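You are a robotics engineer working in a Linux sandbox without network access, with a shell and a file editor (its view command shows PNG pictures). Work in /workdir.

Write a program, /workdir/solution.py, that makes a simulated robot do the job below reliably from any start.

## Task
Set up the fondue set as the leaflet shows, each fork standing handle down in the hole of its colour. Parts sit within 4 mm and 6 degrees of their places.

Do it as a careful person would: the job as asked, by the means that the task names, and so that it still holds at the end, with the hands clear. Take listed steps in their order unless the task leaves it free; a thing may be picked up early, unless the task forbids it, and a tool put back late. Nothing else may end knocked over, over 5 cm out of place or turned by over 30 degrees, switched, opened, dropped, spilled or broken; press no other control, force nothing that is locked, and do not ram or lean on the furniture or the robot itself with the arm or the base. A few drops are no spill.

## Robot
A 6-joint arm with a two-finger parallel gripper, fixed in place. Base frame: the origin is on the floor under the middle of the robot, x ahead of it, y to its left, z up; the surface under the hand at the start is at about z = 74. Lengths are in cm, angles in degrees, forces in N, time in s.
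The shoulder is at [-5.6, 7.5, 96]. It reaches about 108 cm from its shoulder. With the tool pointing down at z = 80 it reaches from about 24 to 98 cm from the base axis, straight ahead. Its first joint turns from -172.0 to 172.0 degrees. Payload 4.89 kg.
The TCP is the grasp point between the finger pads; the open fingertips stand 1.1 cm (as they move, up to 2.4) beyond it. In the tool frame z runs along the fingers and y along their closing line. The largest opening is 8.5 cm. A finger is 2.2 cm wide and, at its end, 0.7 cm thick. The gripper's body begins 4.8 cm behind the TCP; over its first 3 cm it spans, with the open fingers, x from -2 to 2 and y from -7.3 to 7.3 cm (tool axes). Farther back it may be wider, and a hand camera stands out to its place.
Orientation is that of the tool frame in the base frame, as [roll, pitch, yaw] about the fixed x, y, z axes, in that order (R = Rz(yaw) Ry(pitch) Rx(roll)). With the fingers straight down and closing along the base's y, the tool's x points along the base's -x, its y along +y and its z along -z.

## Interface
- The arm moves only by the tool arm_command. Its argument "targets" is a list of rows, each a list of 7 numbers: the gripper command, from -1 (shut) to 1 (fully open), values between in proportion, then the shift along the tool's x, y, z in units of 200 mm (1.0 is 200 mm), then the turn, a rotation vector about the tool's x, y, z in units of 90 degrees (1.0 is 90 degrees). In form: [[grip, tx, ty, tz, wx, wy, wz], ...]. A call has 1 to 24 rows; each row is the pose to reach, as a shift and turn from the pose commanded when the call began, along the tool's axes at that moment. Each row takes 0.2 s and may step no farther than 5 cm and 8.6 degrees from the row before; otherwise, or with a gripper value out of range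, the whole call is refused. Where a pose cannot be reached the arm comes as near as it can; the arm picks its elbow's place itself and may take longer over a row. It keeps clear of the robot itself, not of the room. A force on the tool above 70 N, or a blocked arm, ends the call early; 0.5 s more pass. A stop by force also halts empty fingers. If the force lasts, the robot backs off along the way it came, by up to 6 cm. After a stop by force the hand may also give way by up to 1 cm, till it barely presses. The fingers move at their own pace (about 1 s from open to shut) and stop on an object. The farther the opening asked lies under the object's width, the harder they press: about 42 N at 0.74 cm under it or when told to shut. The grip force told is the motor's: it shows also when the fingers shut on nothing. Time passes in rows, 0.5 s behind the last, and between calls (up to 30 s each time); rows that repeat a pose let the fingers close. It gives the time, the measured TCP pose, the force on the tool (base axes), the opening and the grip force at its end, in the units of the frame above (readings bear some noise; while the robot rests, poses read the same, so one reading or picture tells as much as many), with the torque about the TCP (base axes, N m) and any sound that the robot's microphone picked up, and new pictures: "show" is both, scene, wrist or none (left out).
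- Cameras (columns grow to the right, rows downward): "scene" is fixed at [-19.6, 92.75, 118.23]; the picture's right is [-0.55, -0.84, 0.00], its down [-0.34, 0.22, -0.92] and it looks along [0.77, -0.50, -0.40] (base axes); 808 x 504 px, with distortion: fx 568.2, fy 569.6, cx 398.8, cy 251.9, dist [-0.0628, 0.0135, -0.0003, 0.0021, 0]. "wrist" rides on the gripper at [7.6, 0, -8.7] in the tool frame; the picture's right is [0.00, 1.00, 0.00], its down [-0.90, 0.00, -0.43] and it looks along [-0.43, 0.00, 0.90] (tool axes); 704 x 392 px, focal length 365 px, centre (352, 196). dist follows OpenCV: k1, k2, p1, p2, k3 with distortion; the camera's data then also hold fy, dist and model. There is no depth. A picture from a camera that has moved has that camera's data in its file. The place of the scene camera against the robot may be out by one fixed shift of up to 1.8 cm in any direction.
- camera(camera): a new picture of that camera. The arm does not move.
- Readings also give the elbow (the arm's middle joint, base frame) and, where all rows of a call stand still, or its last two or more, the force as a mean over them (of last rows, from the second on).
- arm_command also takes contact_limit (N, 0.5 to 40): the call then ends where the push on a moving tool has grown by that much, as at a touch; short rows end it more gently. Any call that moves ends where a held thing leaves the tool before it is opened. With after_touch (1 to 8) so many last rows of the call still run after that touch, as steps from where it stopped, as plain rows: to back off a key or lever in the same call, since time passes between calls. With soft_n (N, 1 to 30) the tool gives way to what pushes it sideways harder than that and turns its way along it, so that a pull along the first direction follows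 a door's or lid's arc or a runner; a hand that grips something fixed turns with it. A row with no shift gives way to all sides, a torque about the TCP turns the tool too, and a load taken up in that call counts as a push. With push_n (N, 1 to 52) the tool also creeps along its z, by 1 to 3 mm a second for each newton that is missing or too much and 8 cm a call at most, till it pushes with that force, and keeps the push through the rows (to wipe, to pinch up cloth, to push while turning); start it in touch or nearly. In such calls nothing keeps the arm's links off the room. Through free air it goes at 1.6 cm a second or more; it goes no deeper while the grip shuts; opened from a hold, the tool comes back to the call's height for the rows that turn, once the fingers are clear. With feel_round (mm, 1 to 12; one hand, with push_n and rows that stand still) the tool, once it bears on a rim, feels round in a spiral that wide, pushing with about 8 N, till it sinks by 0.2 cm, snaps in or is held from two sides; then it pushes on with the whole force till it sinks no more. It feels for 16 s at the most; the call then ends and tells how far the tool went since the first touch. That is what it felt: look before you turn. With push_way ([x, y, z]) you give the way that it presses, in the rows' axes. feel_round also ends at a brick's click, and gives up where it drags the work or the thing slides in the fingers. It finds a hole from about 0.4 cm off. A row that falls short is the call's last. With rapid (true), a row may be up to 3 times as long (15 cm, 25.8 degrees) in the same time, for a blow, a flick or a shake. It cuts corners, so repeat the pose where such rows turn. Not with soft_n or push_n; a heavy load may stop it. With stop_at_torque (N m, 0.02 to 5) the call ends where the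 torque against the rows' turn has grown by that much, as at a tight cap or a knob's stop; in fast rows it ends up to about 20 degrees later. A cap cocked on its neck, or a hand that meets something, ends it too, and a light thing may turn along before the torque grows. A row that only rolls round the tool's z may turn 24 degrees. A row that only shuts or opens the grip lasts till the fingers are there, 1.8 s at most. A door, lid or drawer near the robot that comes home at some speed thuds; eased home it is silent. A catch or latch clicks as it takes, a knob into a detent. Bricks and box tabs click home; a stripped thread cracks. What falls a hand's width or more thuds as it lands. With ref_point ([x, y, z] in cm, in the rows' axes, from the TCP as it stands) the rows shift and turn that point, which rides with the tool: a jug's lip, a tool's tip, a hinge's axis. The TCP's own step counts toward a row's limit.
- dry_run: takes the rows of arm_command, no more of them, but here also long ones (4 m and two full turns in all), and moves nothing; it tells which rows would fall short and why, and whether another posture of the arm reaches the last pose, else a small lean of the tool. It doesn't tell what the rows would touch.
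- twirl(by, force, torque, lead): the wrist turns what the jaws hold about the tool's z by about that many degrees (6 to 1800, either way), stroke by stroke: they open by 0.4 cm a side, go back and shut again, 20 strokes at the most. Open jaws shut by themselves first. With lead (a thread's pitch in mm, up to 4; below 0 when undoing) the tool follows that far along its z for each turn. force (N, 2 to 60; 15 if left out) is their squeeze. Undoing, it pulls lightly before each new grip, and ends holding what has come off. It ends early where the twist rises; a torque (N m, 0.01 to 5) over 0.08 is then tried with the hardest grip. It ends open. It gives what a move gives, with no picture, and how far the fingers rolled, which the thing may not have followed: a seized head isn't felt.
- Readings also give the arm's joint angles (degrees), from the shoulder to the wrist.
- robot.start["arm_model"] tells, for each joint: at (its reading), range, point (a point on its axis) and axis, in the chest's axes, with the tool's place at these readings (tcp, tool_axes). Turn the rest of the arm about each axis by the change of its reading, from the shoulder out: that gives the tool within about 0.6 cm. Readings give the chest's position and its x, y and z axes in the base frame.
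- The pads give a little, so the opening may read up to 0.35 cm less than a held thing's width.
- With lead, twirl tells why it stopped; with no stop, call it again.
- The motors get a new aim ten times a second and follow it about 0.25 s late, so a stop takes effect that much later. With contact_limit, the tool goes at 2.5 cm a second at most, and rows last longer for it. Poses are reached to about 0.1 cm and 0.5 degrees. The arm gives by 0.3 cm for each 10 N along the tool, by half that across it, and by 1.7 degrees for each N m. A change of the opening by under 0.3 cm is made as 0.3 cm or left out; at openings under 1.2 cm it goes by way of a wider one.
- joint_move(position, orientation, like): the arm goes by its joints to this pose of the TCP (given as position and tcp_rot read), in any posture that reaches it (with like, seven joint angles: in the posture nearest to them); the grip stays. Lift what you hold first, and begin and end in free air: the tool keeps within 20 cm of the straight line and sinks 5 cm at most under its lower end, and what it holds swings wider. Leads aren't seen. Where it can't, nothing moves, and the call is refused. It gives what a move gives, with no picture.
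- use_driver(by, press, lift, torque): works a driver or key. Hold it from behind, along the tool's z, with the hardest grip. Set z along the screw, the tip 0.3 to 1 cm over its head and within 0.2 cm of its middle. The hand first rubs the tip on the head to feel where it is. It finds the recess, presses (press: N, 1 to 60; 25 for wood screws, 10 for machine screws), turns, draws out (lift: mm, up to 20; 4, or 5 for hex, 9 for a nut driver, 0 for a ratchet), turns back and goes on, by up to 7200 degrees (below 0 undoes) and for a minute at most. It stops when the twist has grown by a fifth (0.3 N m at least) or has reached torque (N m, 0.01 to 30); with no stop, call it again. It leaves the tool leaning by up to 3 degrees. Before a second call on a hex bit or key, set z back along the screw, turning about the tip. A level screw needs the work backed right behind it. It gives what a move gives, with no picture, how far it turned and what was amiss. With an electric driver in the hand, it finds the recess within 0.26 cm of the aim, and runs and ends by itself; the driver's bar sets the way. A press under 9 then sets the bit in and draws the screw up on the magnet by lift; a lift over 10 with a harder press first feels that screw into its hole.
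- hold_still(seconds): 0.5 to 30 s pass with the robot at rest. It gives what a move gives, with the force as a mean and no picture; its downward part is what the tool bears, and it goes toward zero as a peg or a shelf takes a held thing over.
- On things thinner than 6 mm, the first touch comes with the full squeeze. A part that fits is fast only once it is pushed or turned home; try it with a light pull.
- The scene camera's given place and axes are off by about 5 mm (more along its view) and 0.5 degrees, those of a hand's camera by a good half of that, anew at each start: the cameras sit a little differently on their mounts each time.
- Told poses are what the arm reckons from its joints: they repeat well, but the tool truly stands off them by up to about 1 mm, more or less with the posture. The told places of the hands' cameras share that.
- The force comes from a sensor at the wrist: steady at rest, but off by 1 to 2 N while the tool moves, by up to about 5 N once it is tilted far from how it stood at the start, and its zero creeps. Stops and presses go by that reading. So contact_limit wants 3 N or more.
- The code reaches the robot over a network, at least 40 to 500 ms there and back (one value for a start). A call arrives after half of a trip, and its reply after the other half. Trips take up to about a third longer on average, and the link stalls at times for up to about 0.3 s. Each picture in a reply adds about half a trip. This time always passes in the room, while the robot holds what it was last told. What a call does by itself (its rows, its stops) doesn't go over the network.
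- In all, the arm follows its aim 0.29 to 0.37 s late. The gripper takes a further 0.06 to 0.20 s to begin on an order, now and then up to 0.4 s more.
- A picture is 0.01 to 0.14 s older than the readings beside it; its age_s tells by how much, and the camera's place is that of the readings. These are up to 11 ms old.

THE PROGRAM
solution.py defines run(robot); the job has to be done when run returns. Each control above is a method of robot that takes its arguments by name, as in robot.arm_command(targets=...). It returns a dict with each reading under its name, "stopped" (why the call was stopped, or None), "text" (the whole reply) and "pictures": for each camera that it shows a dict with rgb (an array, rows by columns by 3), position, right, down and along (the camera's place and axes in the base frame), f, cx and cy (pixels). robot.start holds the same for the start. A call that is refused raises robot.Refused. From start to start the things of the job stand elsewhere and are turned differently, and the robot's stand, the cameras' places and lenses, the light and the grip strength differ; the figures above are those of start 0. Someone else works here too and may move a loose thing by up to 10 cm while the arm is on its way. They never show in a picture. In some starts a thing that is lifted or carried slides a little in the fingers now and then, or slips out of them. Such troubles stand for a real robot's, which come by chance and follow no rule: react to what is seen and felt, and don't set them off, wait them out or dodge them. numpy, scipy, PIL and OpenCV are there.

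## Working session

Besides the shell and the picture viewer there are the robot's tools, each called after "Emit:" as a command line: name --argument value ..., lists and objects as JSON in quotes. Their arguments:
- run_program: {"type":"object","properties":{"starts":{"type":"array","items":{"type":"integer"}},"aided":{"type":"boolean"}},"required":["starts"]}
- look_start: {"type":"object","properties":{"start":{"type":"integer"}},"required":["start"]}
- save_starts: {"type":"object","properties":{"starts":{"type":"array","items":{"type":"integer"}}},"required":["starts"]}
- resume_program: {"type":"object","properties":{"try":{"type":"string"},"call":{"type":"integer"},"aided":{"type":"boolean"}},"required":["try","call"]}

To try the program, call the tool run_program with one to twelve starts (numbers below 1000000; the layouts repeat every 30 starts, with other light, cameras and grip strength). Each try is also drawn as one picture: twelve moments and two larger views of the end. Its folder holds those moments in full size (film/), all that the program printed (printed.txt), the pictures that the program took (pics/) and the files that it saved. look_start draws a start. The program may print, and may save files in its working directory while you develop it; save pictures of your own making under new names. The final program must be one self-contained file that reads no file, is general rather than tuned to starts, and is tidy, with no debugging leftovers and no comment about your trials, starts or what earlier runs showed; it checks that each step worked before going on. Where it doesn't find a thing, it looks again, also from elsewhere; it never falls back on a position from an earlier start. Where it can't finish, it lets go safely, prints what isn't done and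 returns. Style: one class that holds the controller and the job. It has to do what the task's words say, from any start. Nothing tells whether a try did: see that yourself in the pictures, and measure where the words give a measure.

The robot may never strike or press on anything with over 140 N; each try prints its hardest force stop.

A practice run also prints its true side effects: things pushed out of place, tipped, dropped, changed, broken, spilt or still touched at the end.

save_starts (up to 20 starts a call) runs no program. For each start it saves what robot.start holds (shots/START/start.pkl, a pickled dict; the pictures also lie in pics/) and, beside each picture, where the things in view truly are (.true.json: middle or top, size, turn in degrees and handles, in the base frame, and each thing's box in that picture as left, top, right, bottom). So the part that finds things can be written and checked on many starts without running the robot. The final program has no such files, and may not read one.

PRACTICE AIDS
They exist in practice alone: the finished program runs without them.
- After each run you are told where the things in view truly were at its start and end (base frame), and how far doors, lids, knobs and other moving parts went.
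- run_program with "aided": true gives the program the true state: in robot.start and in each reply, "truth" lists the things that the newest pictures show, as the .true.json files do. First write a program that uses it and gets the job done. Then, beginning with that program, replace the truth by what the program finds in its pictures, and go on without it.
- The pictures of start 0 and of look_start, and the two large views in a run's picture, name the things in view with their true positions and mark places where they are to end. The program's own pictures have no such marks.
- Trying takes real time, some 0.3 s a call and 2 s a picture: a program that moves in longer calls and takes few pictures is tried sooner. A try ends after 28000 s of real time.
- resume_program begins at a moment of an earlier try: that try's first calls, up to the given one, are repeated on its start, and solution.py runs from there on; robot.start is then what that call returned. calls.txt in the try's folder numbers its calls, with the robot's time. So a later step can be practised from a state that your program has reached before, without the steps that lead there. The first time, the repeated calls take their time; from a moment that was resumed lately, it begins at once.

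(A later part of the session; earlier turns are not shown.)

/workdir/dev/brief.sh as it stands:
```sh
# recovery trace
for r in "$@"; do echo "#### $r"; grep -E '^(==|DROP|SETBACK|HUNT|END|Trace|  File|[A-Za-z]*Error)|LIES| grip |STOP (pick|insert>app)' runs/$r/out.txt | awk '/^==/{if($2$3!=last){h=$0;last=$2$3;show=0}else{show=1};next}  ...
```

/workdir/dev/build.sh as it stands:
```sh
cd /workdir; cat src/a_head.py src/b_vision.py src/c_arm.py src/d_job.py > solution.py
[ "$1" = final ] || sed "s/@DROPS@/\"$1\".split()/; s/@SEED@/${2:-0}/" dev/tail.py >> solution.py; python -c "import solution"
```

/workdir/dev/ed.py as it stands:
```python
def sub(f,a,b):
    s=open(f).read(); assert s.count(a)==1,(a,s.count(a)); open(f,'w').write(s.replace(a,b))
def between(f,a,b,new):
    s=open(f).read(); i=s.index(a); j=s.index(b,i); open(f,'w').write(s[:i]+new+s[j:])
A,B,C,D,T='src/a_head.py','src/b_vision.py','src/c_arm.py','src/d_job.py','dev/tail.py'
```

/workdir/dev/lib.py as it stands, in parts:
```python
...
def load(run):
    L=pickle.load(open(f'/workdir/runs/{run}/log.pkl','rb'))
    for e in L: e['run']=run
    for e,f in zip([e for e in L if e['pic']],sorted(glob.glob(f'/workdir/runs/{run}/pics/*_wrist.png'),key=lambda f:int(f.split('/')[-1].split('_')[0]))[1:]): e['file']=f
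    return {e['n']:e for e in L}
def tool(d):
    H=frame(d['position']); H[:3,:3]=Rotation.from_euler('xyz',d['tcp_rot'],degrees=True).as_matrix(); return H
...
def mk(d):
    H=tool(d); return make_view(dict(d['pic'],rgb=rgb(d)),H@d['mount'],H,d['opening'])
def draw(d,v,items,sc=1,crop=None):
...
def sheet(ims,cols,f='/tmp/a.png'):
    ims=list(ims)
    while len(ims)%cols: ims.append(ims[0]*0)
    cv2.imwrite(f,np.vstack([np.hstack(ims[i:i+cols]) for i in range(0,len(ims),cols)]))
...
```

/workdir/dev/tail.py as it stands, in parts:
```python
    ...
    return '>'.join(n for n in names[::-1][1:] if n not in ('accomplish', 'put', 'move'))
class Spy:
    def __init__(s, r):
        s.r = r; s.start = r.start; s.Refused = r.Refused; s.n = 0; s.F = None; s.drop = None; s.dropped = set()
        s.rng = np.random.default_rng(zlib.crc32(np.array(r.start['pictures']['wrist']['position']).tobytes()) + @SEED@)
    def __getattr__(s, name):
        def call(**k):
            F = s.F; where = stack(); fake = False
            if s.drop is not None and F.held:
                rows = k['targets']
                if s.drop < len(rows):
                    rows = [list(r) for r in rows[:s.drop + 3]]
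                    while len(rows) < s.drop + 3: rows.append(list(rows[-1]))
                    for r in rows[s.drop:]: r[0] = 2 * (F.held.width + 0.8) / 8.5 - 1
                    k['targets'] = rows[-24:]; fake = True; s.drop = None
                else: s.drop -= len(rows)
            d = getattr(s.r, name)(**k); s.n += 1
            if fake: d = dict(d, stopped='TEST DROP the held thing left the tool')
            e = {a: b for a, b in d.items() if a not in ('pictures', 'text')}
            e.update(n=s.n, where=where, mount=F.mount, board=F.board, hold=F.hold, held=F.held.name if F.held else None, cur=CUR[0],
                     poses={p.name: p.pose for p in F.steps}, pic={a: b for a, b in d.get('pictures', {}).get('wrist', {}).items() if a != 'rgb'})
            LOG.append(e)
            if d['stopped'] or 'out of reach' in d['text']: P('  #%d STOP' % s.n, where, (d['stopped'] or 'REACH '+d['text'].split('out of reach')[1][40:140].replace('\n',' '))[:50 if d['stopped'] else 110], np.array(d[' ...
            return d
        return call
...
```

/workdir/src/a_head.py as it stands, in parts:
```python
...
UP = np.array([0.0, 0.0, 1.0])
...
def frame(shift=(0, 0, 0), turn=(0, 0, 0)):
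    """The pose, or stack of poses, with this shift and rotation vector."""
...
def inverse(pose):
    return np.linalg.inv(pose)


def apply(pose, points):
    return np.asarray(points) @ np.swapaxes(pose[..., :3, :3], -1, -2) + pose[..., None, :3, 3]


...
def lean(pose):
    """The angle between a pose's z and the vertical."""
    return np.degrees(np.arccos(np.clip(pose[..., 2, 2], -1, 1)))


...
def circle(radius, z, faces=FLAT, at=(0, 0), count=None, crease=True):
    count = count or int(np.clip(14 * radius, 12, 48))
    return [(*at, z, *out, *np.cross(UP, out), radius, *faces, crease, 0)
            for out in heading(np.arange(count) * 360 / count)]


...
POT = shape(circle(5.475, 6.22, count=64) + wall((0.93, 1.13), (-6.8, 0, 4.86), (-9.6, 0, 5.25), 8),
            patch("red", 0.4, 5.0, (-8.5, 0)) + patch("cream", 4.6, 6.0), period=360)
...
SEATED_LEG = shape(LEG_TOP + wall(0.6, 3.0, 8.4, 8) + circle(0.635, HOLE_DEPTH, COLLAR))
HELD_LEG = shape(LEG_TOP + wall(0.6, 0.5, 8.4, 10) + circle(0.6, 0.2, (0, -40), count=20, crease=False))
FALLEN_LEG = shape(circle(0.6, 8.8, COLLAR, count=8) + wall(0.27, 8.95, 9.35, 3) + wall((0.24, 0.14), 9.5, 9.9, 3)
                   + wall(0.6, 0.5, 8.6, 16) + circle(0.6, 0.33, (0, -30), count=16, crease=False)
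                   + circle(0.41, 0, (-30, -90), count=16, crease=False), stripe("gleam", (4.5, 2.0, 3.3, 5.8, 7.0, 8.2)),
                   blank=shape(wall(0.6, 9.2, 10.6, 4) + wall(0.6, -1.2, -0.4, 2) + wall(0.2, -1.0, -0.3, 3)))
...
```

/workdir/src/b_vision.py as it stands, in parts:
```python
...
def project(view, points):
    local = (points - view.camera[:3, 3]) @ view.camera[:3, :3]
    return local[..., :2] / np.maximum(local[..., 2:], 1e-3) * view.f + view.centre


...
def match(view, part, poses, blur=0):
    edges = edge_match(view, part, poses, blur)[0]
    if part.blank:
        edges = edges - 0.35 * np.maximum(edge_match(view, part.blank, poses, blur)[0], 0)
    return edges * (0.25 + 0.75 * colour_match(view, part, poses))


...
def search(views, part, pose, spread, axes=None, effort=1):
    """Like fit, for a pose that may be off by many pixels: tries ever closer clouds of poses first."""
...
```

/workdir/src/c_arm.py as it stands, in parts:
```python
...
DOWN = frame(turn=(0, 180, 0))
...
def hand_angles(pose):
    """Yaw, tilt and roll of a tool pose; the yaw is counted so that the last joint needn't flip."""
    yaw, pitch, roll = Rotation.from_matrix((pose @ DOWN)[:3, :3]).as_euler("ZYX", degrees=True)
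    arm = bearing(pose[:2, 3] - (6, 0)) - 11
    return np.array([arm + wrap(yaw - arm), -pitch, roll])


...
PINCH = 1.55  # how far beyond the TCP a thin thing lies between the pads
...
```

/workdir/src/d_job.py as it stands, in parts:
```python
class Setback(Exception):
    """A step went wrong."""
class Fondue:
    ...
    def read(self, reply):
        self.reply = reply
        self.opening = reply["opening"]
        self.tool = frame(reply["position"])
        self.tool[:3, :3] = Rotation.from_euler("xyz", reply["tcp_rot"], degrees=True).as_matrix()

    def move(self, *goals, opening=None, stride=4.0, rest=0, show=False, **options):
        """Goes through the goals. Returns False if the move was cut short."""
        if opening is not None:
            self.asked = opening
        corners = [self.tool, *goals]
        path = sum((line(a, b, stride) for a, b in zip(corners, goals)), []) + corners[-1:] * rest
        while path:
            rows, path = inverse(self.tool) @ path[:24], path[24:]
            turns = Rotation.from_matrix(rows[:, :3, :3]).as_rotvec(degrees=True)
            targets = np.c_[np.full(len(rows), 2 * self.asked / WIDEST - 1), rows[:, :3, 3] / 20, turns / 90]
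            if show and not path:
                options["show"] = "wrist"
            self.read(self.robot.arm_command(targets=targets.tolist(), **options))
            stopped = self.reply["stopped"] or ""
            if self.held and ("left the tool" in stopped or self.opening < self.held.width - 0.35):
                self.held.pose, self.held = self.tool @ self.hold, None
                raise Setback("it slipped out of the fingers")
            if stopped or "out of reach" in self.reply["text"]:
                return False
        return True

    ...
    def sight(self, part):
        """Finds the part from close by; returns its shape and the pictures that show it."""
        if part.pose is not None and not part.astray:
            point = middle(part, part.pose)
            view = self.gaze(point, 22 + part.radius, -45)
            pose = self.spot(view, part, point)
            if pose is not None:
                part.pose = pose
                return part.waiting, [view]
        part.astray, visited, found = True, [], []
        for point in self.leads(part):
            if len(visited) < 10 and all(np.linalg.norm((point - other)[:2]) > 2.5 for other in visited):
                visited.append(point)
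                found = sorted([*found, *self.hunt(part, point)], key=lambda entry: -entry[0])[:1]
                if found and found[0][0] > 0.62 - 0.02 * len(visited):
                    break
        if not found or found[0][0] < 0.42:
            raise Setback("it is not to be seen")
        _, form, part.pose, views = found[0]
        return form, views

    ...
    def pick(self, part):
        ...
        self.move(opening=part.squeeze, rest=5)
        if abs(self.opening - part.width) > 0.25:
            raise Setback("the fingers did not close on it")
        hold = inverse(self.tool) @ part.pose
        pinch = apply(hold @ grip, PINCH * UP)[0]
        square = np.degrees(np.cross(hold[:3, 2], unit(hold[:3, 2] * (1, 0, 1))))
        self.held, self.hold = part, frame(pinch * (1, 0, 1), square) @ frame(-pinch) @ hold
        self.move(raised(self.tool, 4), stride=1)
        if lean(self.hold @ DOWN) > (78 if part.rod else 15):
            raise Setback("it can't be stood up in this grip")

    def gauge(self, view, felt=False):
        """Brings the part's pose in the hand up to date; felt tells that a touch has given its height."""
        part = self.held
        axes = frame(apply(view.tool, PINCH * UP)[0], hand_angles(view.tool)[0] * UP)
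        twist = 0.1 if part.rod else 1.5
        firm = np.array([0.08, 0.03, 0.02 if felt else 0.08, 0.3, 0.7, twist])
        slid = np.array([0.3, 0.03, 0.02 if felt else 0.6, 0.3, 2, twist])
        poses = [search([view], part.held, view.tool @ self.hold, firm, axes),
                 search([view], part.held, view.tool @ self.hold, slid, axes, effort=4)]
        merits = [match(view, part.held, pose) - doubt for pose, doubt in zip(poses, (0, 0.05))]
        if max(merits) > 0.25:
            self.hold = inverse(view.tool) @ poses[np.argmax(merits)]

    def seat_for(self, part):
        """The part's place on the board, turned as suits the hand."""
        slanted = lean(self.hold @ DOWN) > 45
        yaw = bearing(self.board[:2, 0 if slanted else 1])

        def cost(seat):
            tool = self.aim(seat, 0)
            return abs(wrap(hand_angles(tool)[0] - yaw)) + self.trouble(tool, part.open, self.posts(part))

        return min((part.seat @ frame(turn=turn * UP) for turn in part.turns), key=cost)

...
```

View /tmp/a.png

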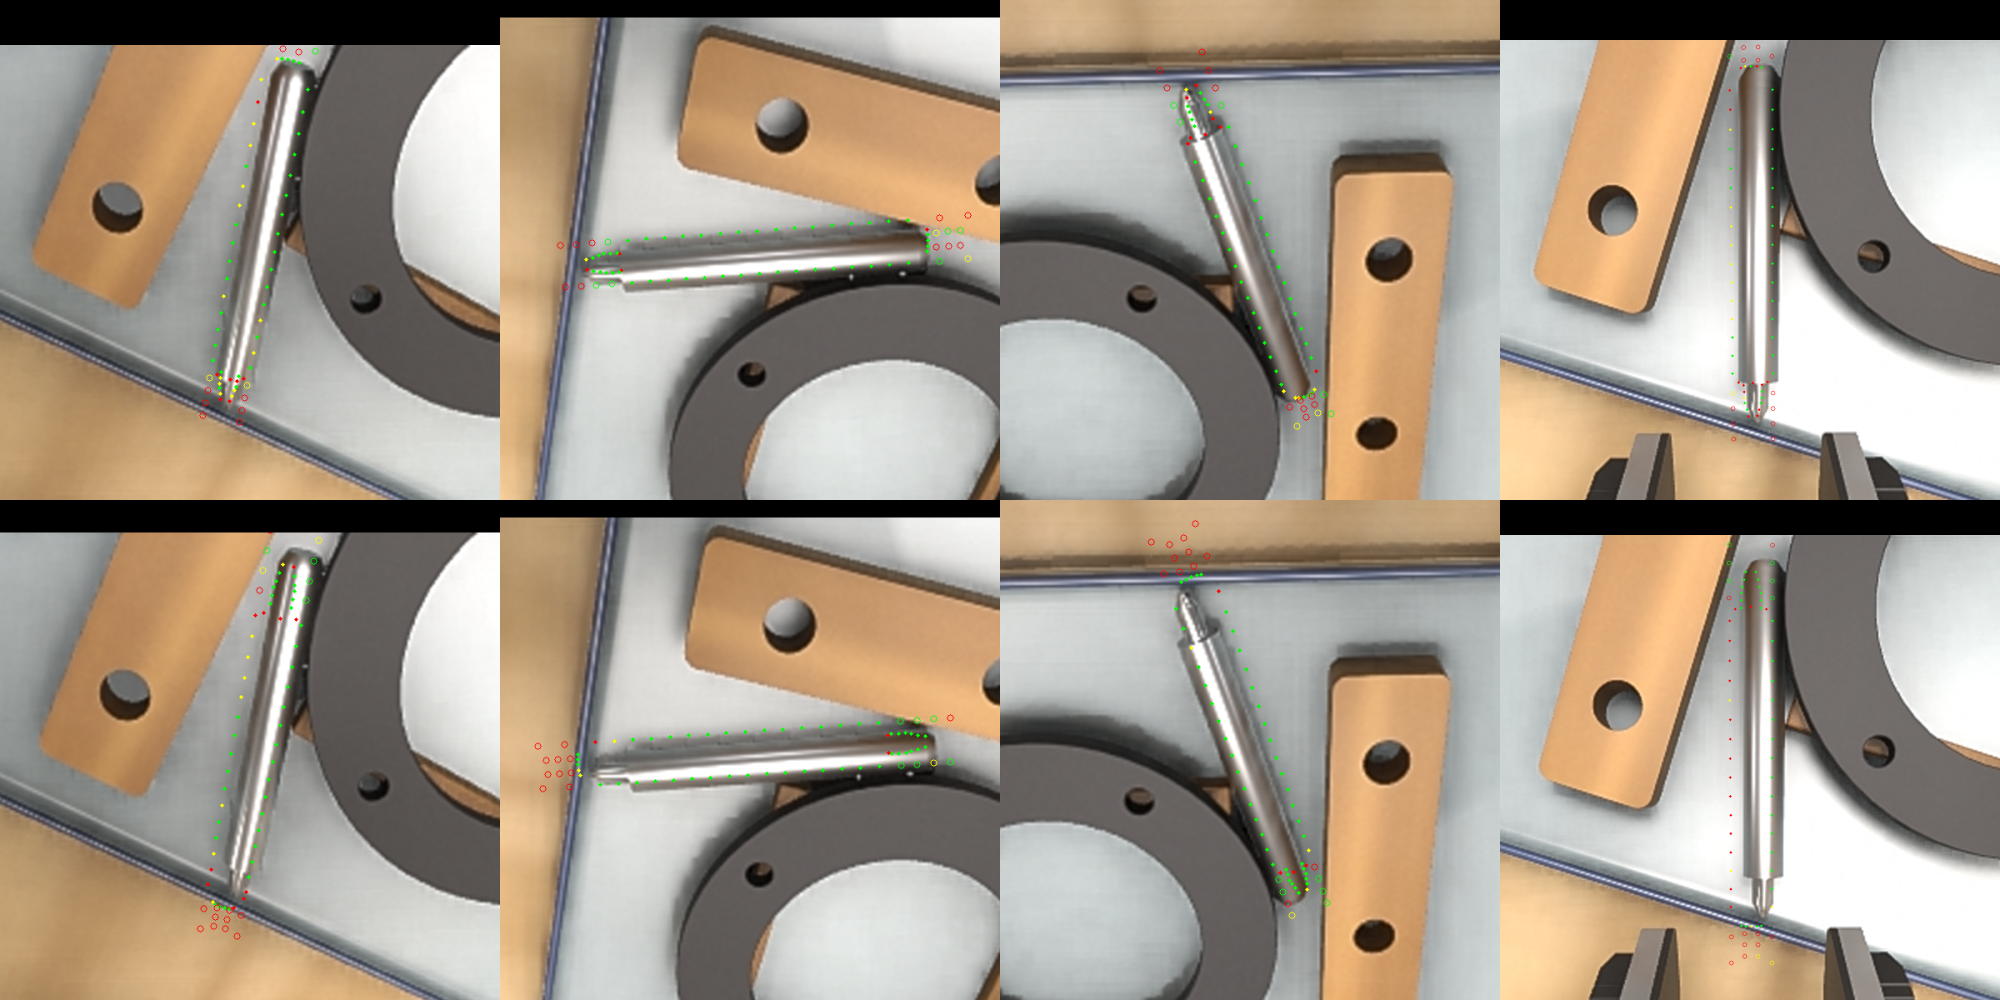

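```bash
cd /workdir && cat > /tmp/t.py <<'E'
exec(open('/workdir/dev/lib.py').read())
ims=[]
for run in ('014_start6','015_start2','015_start18'):
    L=load(run)
    for n,d in L.items():
        if 'file' in d and d['held'] and 'leg' in d['held'] and lean(d['hold']@DOWN)>45 and 'carry' in d['where']:
            v=mk(d); axes=frame(apply(v.tool,PINCH*UP)[0],hand_angles(v.tool)[0]*UP); out=[];it=[]
            for H,col in ((d['hold'],(0,255,0)),(d['hold']@frame(10*UP,(180,0,0)),(0,0,255))):
                P=search([v],HELD_LEG,v.tool@H,np.array([.3,.03,.6,.3,2,.1]),axes,effort=4); out.append(round(float(match(v,HELD_LEG,P)),2)); it.append((HELD_LEG,P,col))
            print(run,n,out); ims.append(draw(d,v,it,1.3,(352,196,150)))
sheet(ims[:12],4)
E
python /tmp/t.py
```

```text
014_start6 169 [0.73, 0.51]
014_start6 172 [0.73, 0.53]
014_start6 175 [0.74, 0.54]
014_start6 196 [0.75, 0.59]
014_start6 199 [0.74, 0.57]
014_start6 202 [0.73, 0.55]
014_start6 223 [0.7, 0.48]
014_start6 226 [0.69, 0.49]
014_start6 229 [0.69, 0.51]
014_start6 254 [0.77, 0.64]
014_start6 257 [0.76, 0.64]
014_start6 260 [0.76, 0.63]
015_start2 143 [0.55, 0.34]
015_start2 146 [0.61, 0.38]
015_start2 248 [0.61, 0.52]
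015_start2 251 [0.66, 0.53]
015_start18 100 [0.68, 0.53]
015_start18 103 [0.62, 0.56]
015_start18 164 [0.64, 0.52]
015_start18 167 [0.64, 0.5]
```

View /tmp/a.png

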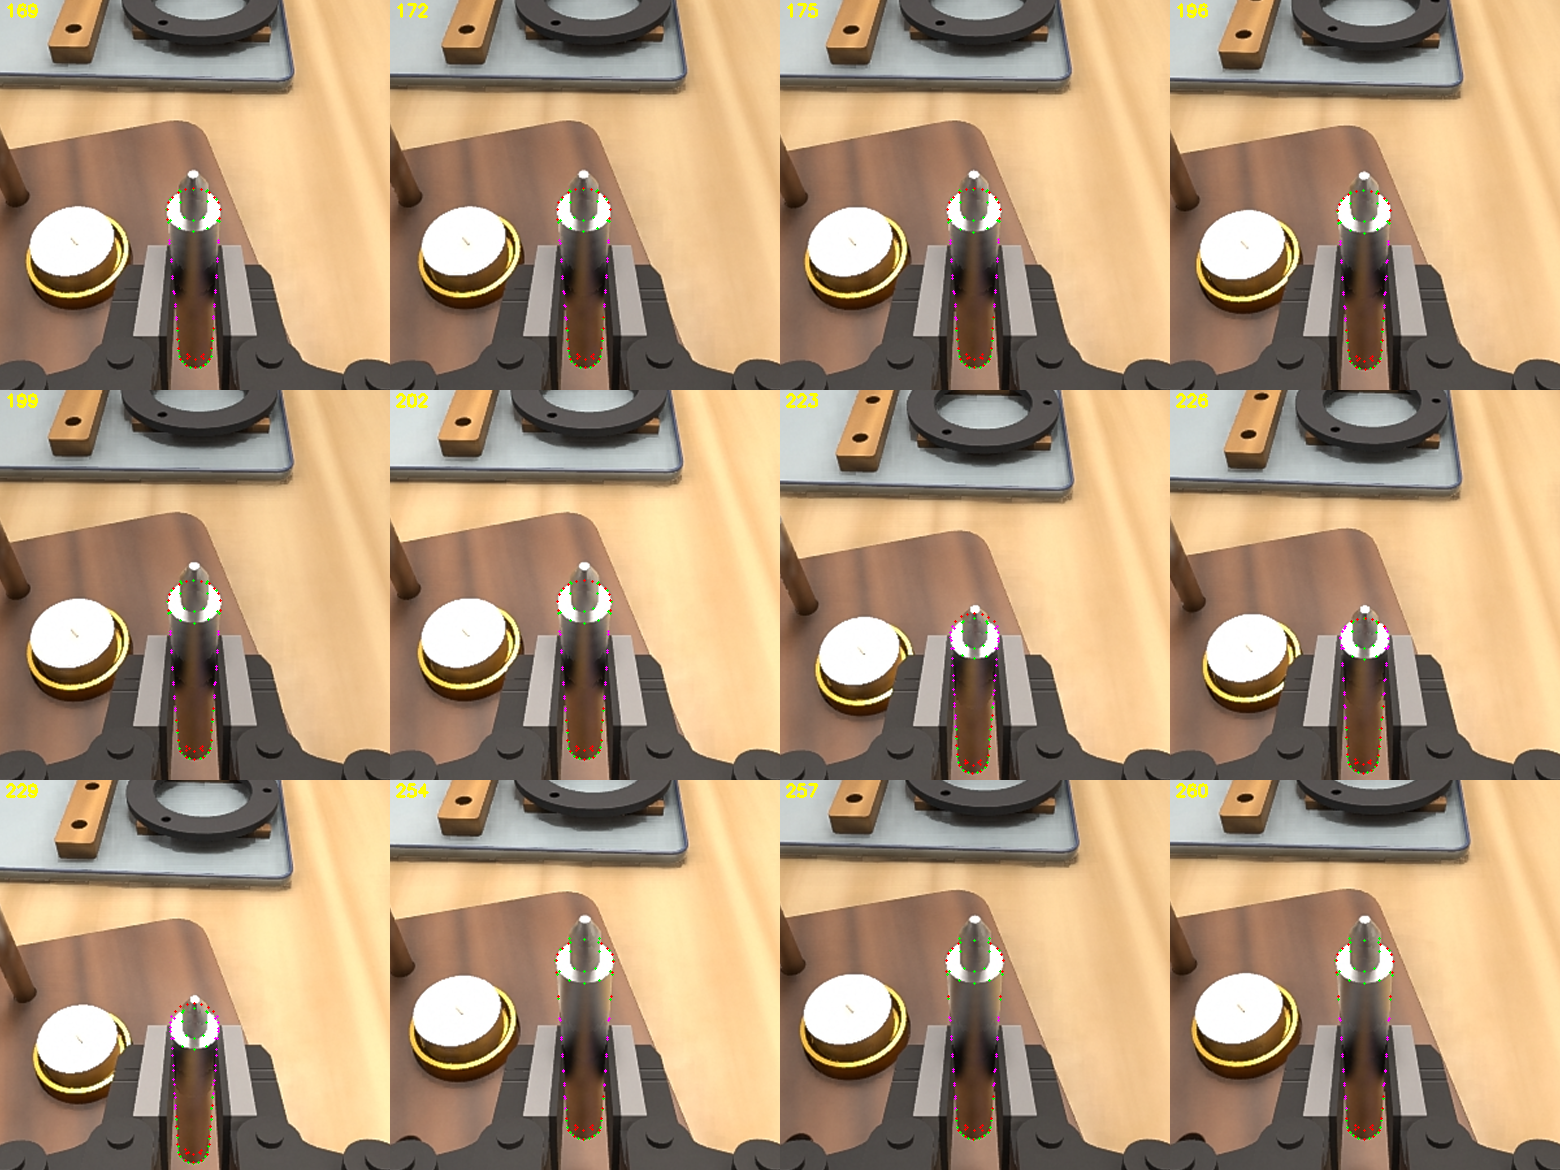

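```bash
cd /workdir && python - <<'E'
exec(open('dev/ed.py').read())
sub(A,"circle(0.6, 0.2, (0, -40), count=20, crease=False))","circle(0.6, 0.2, (0, -40), count=20, crease=False)\n                 + circle(0.41, 0, (-30, -90)))")
sub(D,'''        if lean(self.hold @ DOWN) > (78 if part.rod else 15):
            raise Setback("it can't be stood up in this grip")
''','''        self.check_hold()

    def check_hold(self):
        if lean(self.hold @ DOWN) > (78 if self.held.rod else 15):
            raise Setback("it can't be stood up in this grip")
''')
between(D,"        poses = [search([view], part.held","    def seat_for",'''        pose = view.tool @ self.hold
        cases = [(0, search([view], part.held, pose, firm, axes)),
                 (0.05, search([view], part.held, pose, slid, axes, effort=4))]
        if part.fallen is FALLEN_LEG and lean(self.hold @ DOWN) > 45 and not felt:
            upended = pose @ frame(part.height * UP, (180, 0, 0))
            cases.append((0.05, search([view], part.held, upended, slid, axes, effort=4)))
        merits = [match(view, part.held, pose) - doubt for doubt, pose in cases]
        if max(merits) > 0.25:
            self.hold = inverse(view.tool) @ cases[np.argmax(merits)][1]
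            self.check_hold()

''')
sub(D,'''            self.read(self.robot.arm_command(targets=targets.tolist(), **options))
''','''            try:
                self.read(self.robot.arm_command(targets=targets.tolist(), **options))
            except self.robot.Refused:
                return False
''')
sub(D,"found[0][0] > 0.62 - 0.02 * len(visited)","found[0][0] > 0.58 - 0.02 * len(visited)")
sub(T,"class Spy:","class Spy:")
E
sh dev/build.sh "cup tea leg ring pot fork" 2
```

```text
(no output)
```

Emit:
run_program --starts '[18,19]' --aided true

```text
start 18: the program ran to its end; ended at 1435 s after 390 calls; force stops 0; side effects: none; picture: runs/016_start18/film.png
truly, at the start (base frame, cm): fondue board middle [48.3, 33.0, 75.4], turned -78.0 degrees; stand leg middle [18.1, 56.0, 79.4], turned -39.0 degrees; stand leg middle [22.8, 52.3, 79.4], turned -39.0 degrees; stand leg middle [27.5, 48.5, 79.4], turned -39.0 degrees; candle cup middle [13.9, 49.2, 75.2], turned -39.0 degrees; tea light middle [21.6, 42.9, 75.2], turned -39.0 degrees; pot ring middle [29.1, 60.0, 75.7], turned -39.0 degrees; fondue pot middle [76.0, 15.1, 77.6], turned -55.0 degrees; red fondue fork middle [63.2, 6.4, 76.0], turned 127.0 degrees; yellow fondue fork middle [66.4, 8.7, 76.0], turned 127.0 degrees; blue fondue fork middle [59.9, 4.1, 76.0], turned 127.0 degrees; pot tray middle [70.2, 11.2, 75.1], turned -55.0 degrees
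truly, at the end (base frame, cm): fondue board middle [48.2, 33.0, 75.4], turned -78.0 degrees; stand leg middle [45.8, 30.4, 79.6], turned 57.0 degrees; stand leg middle [53.3, 37.1, 79.6], turned -37.0 degrees; stand leg middle [43.7, 40.2, 79.6], turned 171.0 degrees; candle cup middle [47.5, 35.9, 77.0], turned -105.0 degrees; tea light middle [47.6, 35.9, 77.9], turned -128.0 degrees; pot ring middle [47.6, 35.9, 83.8], turned -78.0 degrees; fondue pot middle [47.1, 38.2, 86.6], turned -79.0 degrees; red fondue fork middle [45.1, 23.3, 84.2], turned 29.0 degrees; yellow fondue fork middle [50.0, 24.3, 84.2], turned 102.0 degrees; blue fondue fork middle [54.9, 25.3, 84.2], turned 145.0 degrees; pot tray middle [70.2, 11.1, 75.1], turned -55.0 degrees; burner tray middle [24.1, 53.8, 75.0], turned -39.0 degrees
candle cup: it slipped out of the fingers
tea light: it slipped out of the fingers
leg 1: it slipped out of the fingers
leg 2: it slipped out of the fingers
leg 3: it slipped out of the fingers
ring: it slipped out of the fingers
pot: it slipped out of the fingers
blue fork: it slipped out of the fingers
yellow fork: it slipped out of the fingers
red fork: it slipped out of the fingers
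The fondue set is set up.

start 19: the program ran to its end; ended at 1469 s after 410 calls; force stops 0; side effects: none; picture: runs/016_start19/film.png
truly, at the start (base frame, cm): fondue board middle [43.6, 51.8, 75.4], turned -54.0 degrees; stand leg middle [14.0, 77.8, 79.4], turned -46.0 degrees; stand leg middle [18.2, 73.5, 79.4], turned -46.0 degrees; stand leg middle [22.4, 69.2, 79.4], turned -46.0 degrees; candle cup middle [9.0, 71.5, 75.2], turned -46.0 degrees; tea light middle [16.0, 64.3, 75.2], turned -46.0 degrees; pot ring middle [25.4, 80.4, 75.7], turned -46.0 degrees; fondue pot middle [73.1, 30.9, 77.6], turned -57.0 degrees; red fondue fork middle [59.9, 22.8, 76.0], turned 124.0 degrees; yellow fondue fork middle [63.3, 25.0, 76.0], turned 124.0 degrees; blue fondue fork middle [56.5, 20.7, 76.0], turned 124.0 degrees; burner tray middle [19.6, 74.9, 75.0], turned -46.0 degrees
truly, at the end (base frame, cm): fondue board middle [43.7, 51.8, 75.4], turned -54.0 degrees; stand leg middle [42.5, 48.4, 79.6], turned -103.0 degrees; stand leg middle [46.6, 57.6, 79.6], turned 78.0 degrees; stand leg middle [36.6, 56.6, 79.6], turned 98.0 degrees; candle cup middle [41.9, 54.2, 77.0], turned -44.0 degrees; tea light middle [42.0, 54.1, 77.9], turned -75.0 degrees; pot ring middle [41.9, 54.2, 83.8], turned -55.0 degrees; fondue pot middle [42.5, 51.7, 86.6], turned 102.0 degrees; red fondue fork middle [44.8, 41.7, 84.2], turned 126.0 degrees; yellow fondue fork middle [48.8, 44.6, 84.2], turned 123.0 degrees; blue fondue fork middle [52.8, 47.5, 84.2], turned -143.0 degrees; pot tray middle [67.2, 27.2, 75.1], turned -57.0 degrees; fondue set leaflet middle [66.9, 71.7, 87.3], turned -38.0 degrees
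candle cup: it slipped out of the fingers
tea light: it slipped out of the fingers
leg 1: it slipped out of the fingers
leg 2: it slipped out of the fingers
leg 2: it can't be stood up in this grip
leg 3: it slipped out of the fingers
ring: it slipped out of the fingers
ring: it slipped out of the fingers
pot: it slipped out of the fingers
pot: it lies so that it can't be gripped
blue fork: it slipped out of the fingers
yellow fork: it slipped out of the fingers
red fork: it slipped out of the fingers
The fondue set is set up.
```

```bash
cd /workdir && sh dev/brief.sh $(ls runs | tail -2) | grep -v "STOP pick.*changed b"
```

```text
#### 016_start18
== candle cup t 106.7 # 22
SETBACK candle cup #30 carry it slipped out of the fingers
 LIES [(([-11.1, -11.3, -2. ]), 0)]
HUNT #38 [34.27 44.36 75.65] 0.79 [0.93 0.93 0.38] err [-0. -0. 0.06] lean 0.4/0 yaw 147.7/-104.0 lean 0 to 34 8s
 #38 grip hand [13. -0. -0.] in part [0. 0. 3.] rel 0
== tea light t 221.5 # 55
SETBACK tea light #66 carry it slipped out of the fingers
 LIES [(([-11.2, -19.6, -1.6]), 0)]
HUNT #74 [26.14 42.76 75.39] 0.90 [0.93 0.93 0.91] err [-0.01 -0.01 0. ] lean 1.2/0 yaw 9.0/-86.0 lean 1 to -6 7s
 #74 grip hand [54. -1. 1.] in part [-0. -0. 3.3] rel 0
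== leg 1 t 338.1 # 90
SETBACK leg 1 #98 carry it slipped out of the fingers
 LIES []
HUNT #110 [42.68 41.44 79.05] 0.63 [0.53 0.65 0.71] err [ 0.03 0.01 -0.04] lean 0.2/0 yaw 160.4/-146.0 lean 0 to 55 15s
 #110 grip hand [40. -0. -0.] in part [0. 0. 7.9] rel 0
== leg 2 t 474.1 # 126
SETBACK leg 2 #137 carry it slipped out of the fingers
 LIES [(([-19. , 11.8, -2.2]), 90)]
HUNT #145 [54.67 56.42 75.97] 0.65 [0.65 0.66 0.63] err [0.29 0.14 0.1 ] lean 89.1/90 yaw 135.9/-137.0 lean 89 to -44 15s
 #145 grip hand [136. 24. 0.] in part [1.4 0. 6.5] rel 65
== leg 3 t 606.9 # 162
SETBACK leg 3 #171 carry it slipped out of the fingers
 LIES [(([ 3.2, -3.1, 0.6]), 90)]
HUNT #183 [45.05 23.92 78.81] 0.47 [0.54 0.51] err [ 0.19 0.17 -0.41] lean 94.6/90 yaw -61.5/-144.0 lean 95 to 118 17s
HUNT #186 [44.88 32.75 75.84] 0.63 [0.65 0.55 0.68] err [-0.01 -0.02 -0.01] lean 91.0/90 yaw 125.6/-144.0 lean 91 to -54 17s
 #186 grip hand [126. 26. 0.] in part [1.4 0. 8.1] rel 65
== ring t 800.7 # 206
SETBACK ring #217 carry it slipped out of the fingers
 LIES [(([-26.9, -8.6, -1.1]), 1)]
HUNT #225 [33.57 60.38 75.53] 0.84 [0.83 0.9 0.87] err [-0.03 -0. -0.05] lean 1.8/1 yaw 163.6/-76.0 lean 2 to 46 17s
 #225 grip hand [44. -2. -0.] in part [-4.9 2.8 2.5] rel 0
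== pot t 931.0 # 244
SETBACK pot #252 carry it slipped out of the fingers
 LIES [(([ 9.8, 12.8, 1.4]), 14)]
HUNT #260 [63.24 26.68 77.71] 0.93 [0.95 0.96 0.83] err [ 0. -0.03 -0.15] lean 13.5/14 yaw -62.9/-62.0 lean 13 to 14 10s
 #260 grip hand [ 28. -13. 3.] in part [ 5.4 -0. 6.4] rel 0
== blue fork t 1047.7 # 277
SETBACK blue fork #289 carry it slipped out of the fingers
 LIES [(([34.4, 2.3, -1.5]), 95)]
HUNT #297 [57.08 7.71 75.63] 0.69 [0.78 0.73 0.62] err [ 0.02 0.03 -0.08] lean 95.0/95 yaw 87.2/3.0 lean 95 to -93 9s
 #297 grip hand [87. 30. -0.] in part [1.4 0. 6.5] rel 65
== yellow fork t 1171.9 # 312
SETBACK yellow fork #321 carry it slipped out of the fingers
 LIES [(([30.4, 9.5, -0.5]), 82)]
HUNT #329 [65.42 12.63 75.48] 0.63 [0.71 0.63 0.64] err [-0.02 0.03 -0.13] lean 82.9/82 yaw 63.5/-117.0 lean 83 to -116 10s
 #329 grip hand [64. 18. 0.] in part [1.4 0. 6.5] rel 65
== red fork t 1296.2 # 347
SETBACK red fork #359 carry it slipped out of the fingers
 LIES [(([32.3, 9.1, -0.8]), 90)]
HUNT #367 [61.46 10.93 75.82] 0.75 [0.83 0.8 0.64] err [ 0.03 -0.01 0. ] lean 90.8/90 yaw 109.5/-161.0 lean 91 to -70 11s
 #367 grip hand [110. 26. 0.] in part [1.4 0. 5.5] rel 65
END t 1434.7 calls 390 cpu 204.283885967
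#### 016_start19
== candle cup t 44.9 # 11
SETBACK candle cup #19 carry it slipped out of the fingers
 LIES [(([-33.2, -16.5, -1.6]), 0)]
HUNT #27 [ 8.95 71.4 75.46] 0.95 [0.97 0.98 0.97] err [-0.05 -0.06 0.02] lean 0.2/0 yaw -74.7/-57.0 lean 0 to 144 8s
 #27 grip hand [30. 0. -0.] in part [ 0. -0. 3.] rel 0
== tea light t 148.0 # 43
SETBACK tea light #54 carry it slipped out of the fingers
 LIES [(([0.1, 0.1, 1.1]), 0)]
== leg 1 t 190.2 # 59
SETBACK leg 1 #70 carry it slipped out of the fingers
 LIES [(([-12.6, -3.6, -0.7]), 70)]
HUNT #78 [15.36 76.32 76.19] 0.23 [0.54] err [-1.75 0.84 -0.87] lean 135.0/0 yaw -102.7/-46.0 lean 135 to 77 17s
HUNT #82 [31.04 62.85 75.85] 0.74 [0.82 0.82 0.59] err [-0.07 -0.05 0.05] lean 69.6/70 yaw 126.8/-110.0 lean 70 to -53 16s
 #82 grip hand [127. 5. 0.] in part [1.4 0. 6.5] rel 65
== leg 2 t 356.9 # 103
SETBACK leg 2 #112 carry it slipped out of the fingers
 LIES [(([4.8, 6.3, 0.6]), 90)]
HUNT #124 [49.49 54.34 75.96] 0.74 [0.63 0.82 0.75] err [-0.07 -0.06 0.07] lean 89.8/90 yaw 130.6/-140.0 lean 90 to -49 17s
 #124 grip hand [131. -0. 0.] in part [1.6 0. 5. ] rel 90
SETBACK leg 2 #133 pick>check_hold it can't be stood up in this grip
 LIES [(([-28.4, -15.9, -1.8]), 90)]
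HUNT #144 [12.4 68.2 75.74] 0.76 [0.88 0.8 0.64] err [ 0.01 -0.01 -0.07] lean 88.8/90 yaw 79.8/170.0 lean 89 to -100 17s
 #144 grip hand [80. 24. 0.] in part [1.4 0. 6.5] rel 65
== leg 3 t 570.0 # 160
SETBACK leg 3 #171 carry it slipped out of the fingers
 LIES []
HUNT #179 [13.91 77.73 79.02] 0.78 [0.8 0.8 0.79] err [-0.07 -0.03 -0.04] lean 0.5/0 yaw -152.4/-36.0 lean 0 to 176 16s
 #179 grip hand [118. -0. -0.] in part [0. 0. 7.9] rel 0
== ring t 687.7 # 199
SETBACK ring #207 carry it slipped out of the fingers
 LIES [(([-4.6, -0.6, 1.5]), 14)]
HUNT #219 [38.5 57.59 76.1 ] 0.86 [0.9 0.88 0.78] err [-0.08 0.03 -0.1 ] lean 14.2/14 yaw -176.9/-58.0 lean 14 to 125 20s
 #219 grip hand [ 62. -6. -13.] in part [-4.9 2.8 2.5] rel 0
SETBACK ring #230 insert it slipped out of the fingers
 LIES [(([0. , 0.1, 7. ]), 0)]
== pot t 815.1 # 235
SETBACK pot #245 carry it slipped out of the fingers
 LIES [(([-0.6, 1. , 9.7]), 30)]
HUNT #257 [43.81 57.44 78.67] 0.51 [0.79 0.68] err [-0.79 0.39 -2.47] lean 76.0/30 yaw -136.5/-63.0 lean 76 to 44 10s
HUNT #260 [40.8 53.75 78.54] 0.44 [0.72 0.55] err [-0.17 1.82 -4.15] lean 67.2/30 yaw -130.3/-63.0 lean 67 to 50 10s
HUNT #263 [45.42 52.08 79.04] 0.35 [0.79] err [ 0.14 0.36 -2.6 ] lean 87.5/30 yaw -126.6/-63.0 lean 87 to 53 10s
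HUNT #267 [48.23 52.5 77.6 ] 0.34 [0.45 0.49] err [ 2.69 1.99 -4.66] lean 77.2/30 yaw -140.8/-63.0 lean 77 to 39 9s
SETBACK pot #267 pick>grip_for it lies so that it can't be gripped
 LIES [(([-0.5, 1. , 9.7]), 30)]
HUNT #275 [43.29 57.42 78.78] 0.47 [0.64 0.66] err [-1.17 0.43 -1.8 ] lean 82.6/30 yaw -137.9/-63.0 lean 83 to 42 9s
HUNT #278 [40.28 54.25 78.45] 0.35 [0.71 0.35] err [-0.12 1.91 -4.12] lean 77.1/30 yaw -146.2/-63.0 lean 77 to 34 9s
HUNT #281 [45.5 52.32 78.75] 0.36 [0.81] err [ 1.09 0.07 -6.83] lean 83.8/30 yaw -145.2/-63.0 lean 84 to 35 9s
HUNT #284 [43.21 53.96 76.98] 0.72 [0.76 0.8 0.55] err [ 2.66 -3.16 2.15] lean 31.4/30 yaw 143.2/-63.0 lean 31 to 151 10s
 #284 grip hand [155. -31. 2.] in part [ 0.9 -5.3 6.4] rel 0
== blue fork t 1122.5 # 302
SETBACK blue fork #314 carry it slipped out of the fingers
 LIES [(([ 34.5, -11.1, -1.5]), 95)]
HUNT #322 [53.59 24.71 75.64] 0.70 [0.81 0.74 0.6 ] err [-0.03 -0.01 -0.11] lean 96.0/95 yaw 82.7/-9.0 lean 96 to -97 11s
 #322 grip hand [83. 31. 0.] in part [1.4 0. 6.5] rel 65
== yellow fork t 1236.1 # 337
SETBACK yellow fork #350 carry it slipped out of the fingers
 LIES [(([14.6, -0.1, 2.7]), 58)]
HUNT #358 [52.92 38.77 75.97] 0.69 [0.58 0.7 0.79] err [-0.07 0.02 0.02] lean 57.8/58 yaw -53.7/121.0 lean 58 to 126 10s
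 #358 grip hand [-54. -7. -0.] in part [1.4 0. 6.5] rel 65
== red fork t 1357.3 # 377
SETBACK red fork #386 carry it slipped out of the fingers
 LIES [(([30.9, -5.8, -1.6]), 89)]
HUNT #394 [60.06 25.53 75.55] 0.66 [0.67 0.57 0.78] err [-0.08 -0.01 -0.05] lean 89.4/89 yaw -1.2/179.0 lean 89 to 179 10s
 #394 grip hand [-1. 24. -0.] in part [1.4 0. 6.5] rel 65
END t 1469.0 calls 410 cpu 288.584739619
```

```bash
cd /workdir && sed -n '/HUNT #284/,/== blue fork t 1122/p' runs/016_start19/out.txt | sed 's/  */ /g' | cut -c1-190; cat > /tmp/t.py <<'E'
exec(open('/workdir/dev/lib.py').read())
L=load('016_start19'); ims=[]
ns=[n for n in L if 'file' in L[n] and 282<=n<=302]
for n in ns:
    d=L[n]; v=mk(d); P=d['tool'] if 0 else (tool(d)@d['hold'] if d['held'] else L[286]['poses']['pot'] if n<=286 else d['poses']['pot'])
    a=draw(d,v,[(POT,P,(0,255,0))],1)
    for p in project(v,apply(P,POT.colours[0][1])): cv2.circle(a,tuple(p.astype(int).tolist()),2,(255,255,0),-1)
    ims.append(cv2.resize(a,None,fx=.8,fy=.8,interpolation=cv2.INTER_AREA))
sheet(ims,3)
E
python /tmp/t.py
```

```text
HUNT #284 [43.21 53.96 76.98] 0.72 [0.76 0.8 0.55] err [ 2.66 -3.16 2.15] lean 31.4/30 yaw 143.2/-63.0 lean 31 to 151 10s
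 #284 grip hand [155. -31. 2.] in part [ 0.9 -5.3 6.4] rel 0
 #285 pick m [0.79 0.86 0.62 0.54] e 0.76 52 d [-0.06 0.07 0.08] [ 0. 1.3 -1.2] err [ 2.61 -3.12 2.19] lean 30.3/30 yaw 142.5/-63.0
 #292 insert>approach>gauge m [0.63] e 0.63 34 d [-0.12 -0.01 0. ] [-0.1 -1.2 0.7] err [-2.1 4.45 -0.12] lean 1.4/0 yaw -53.5/103.0
 #292 insert>approach>gauge m [0.68] e 0.68 39 d [ 0.3 -0.02 -0.25] [-0.1 0.9 1.1] err [-1.89 4.2 -0.29] lean 0.7/0 yaw -53.0/103.0
 #292 insert>approach>track_board BOARD m [0.01] e 0.06 6 d [-0.02 0.02 0.01] [ 0. -0. -0.] 
 #292 insert>approach>track_board detect other 0.1s
 #293 insert>approach>find_board>track_board BOARD m [0.67] e 0.67 105 d [ 0.04 -0.02 0.01] [ 0. -0. -0.] 
 #295 insert>approach>gauge m [0.63] e 0.63 34 d [ 0.03 0. -0.01] [-0. -0. 0.2] err [-2.12 4.44 -0. ] lean 0.3/1 yaw -53.9/102.0
 #295 insert>approach>gauge m [0.66] e 0.66 38 d [ 0.34 -0. -0.3 ] [-0. 0.7 0.2] err [-1.91 4.23 -0.27] lean 0.4/1 yaw -53.9/102.0
 #295 insert>approach>track_board BOARD m [0.01] e 0.06 6 d [-0.04 0.02 -0.02] [-0. -0. 0.2] 
 #295 insert>approach>track_board detect other 0.1s
 #298 STOP insert stopped in row 16: the force on the tool changed b [38.13 50.21 89.65] F [0.4, 0.6, -2.8] op 0.45
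 #298 insert>is_down>gauge m [0.56] e 0.56 30 d [ 0.03 -0. -0.08] [0.2 0.2 0.6] err [-2.13 4.53 -0.1 ] lean 0.6/1 yaw -53.5/102.0
 #298 insert>is_down>gauge m [0.63] e 0.63 36 d [ 0.48 -0. -0.13] [-0.5 -2.8 1.7] err [-1.88 4.18 -0.35] lean 3.0/1 yaw -52.5/102.0
 #298 release in board [ 0.55 0.08 -0.18] lean 3.0 tool [-45.1 -0.8 0.4] turn 9 F [0.4, 0.6, -2.8]
 #301 is_seated>track_board BOARD m [0.32] e 0.44 69 d [ 0.03 0.05 -0. ] [ 0. 0. -0.1] 
 #302 is_seated>track_board BOARD m [0.17] e 0.30 29 d [-0.05 -0. 0.03] [ 0. -0. 0.1] 
 #302 is_seated m [0.48 0.48] e 0.77 62 d [ 0.08 -0.15 -0.03] [-0.1 0.3 0.2] err [-2. 4.29 -0.04] lean 0.2/0 yaw -54.0/102.0
== blue fork t 1122.5 # 302
```

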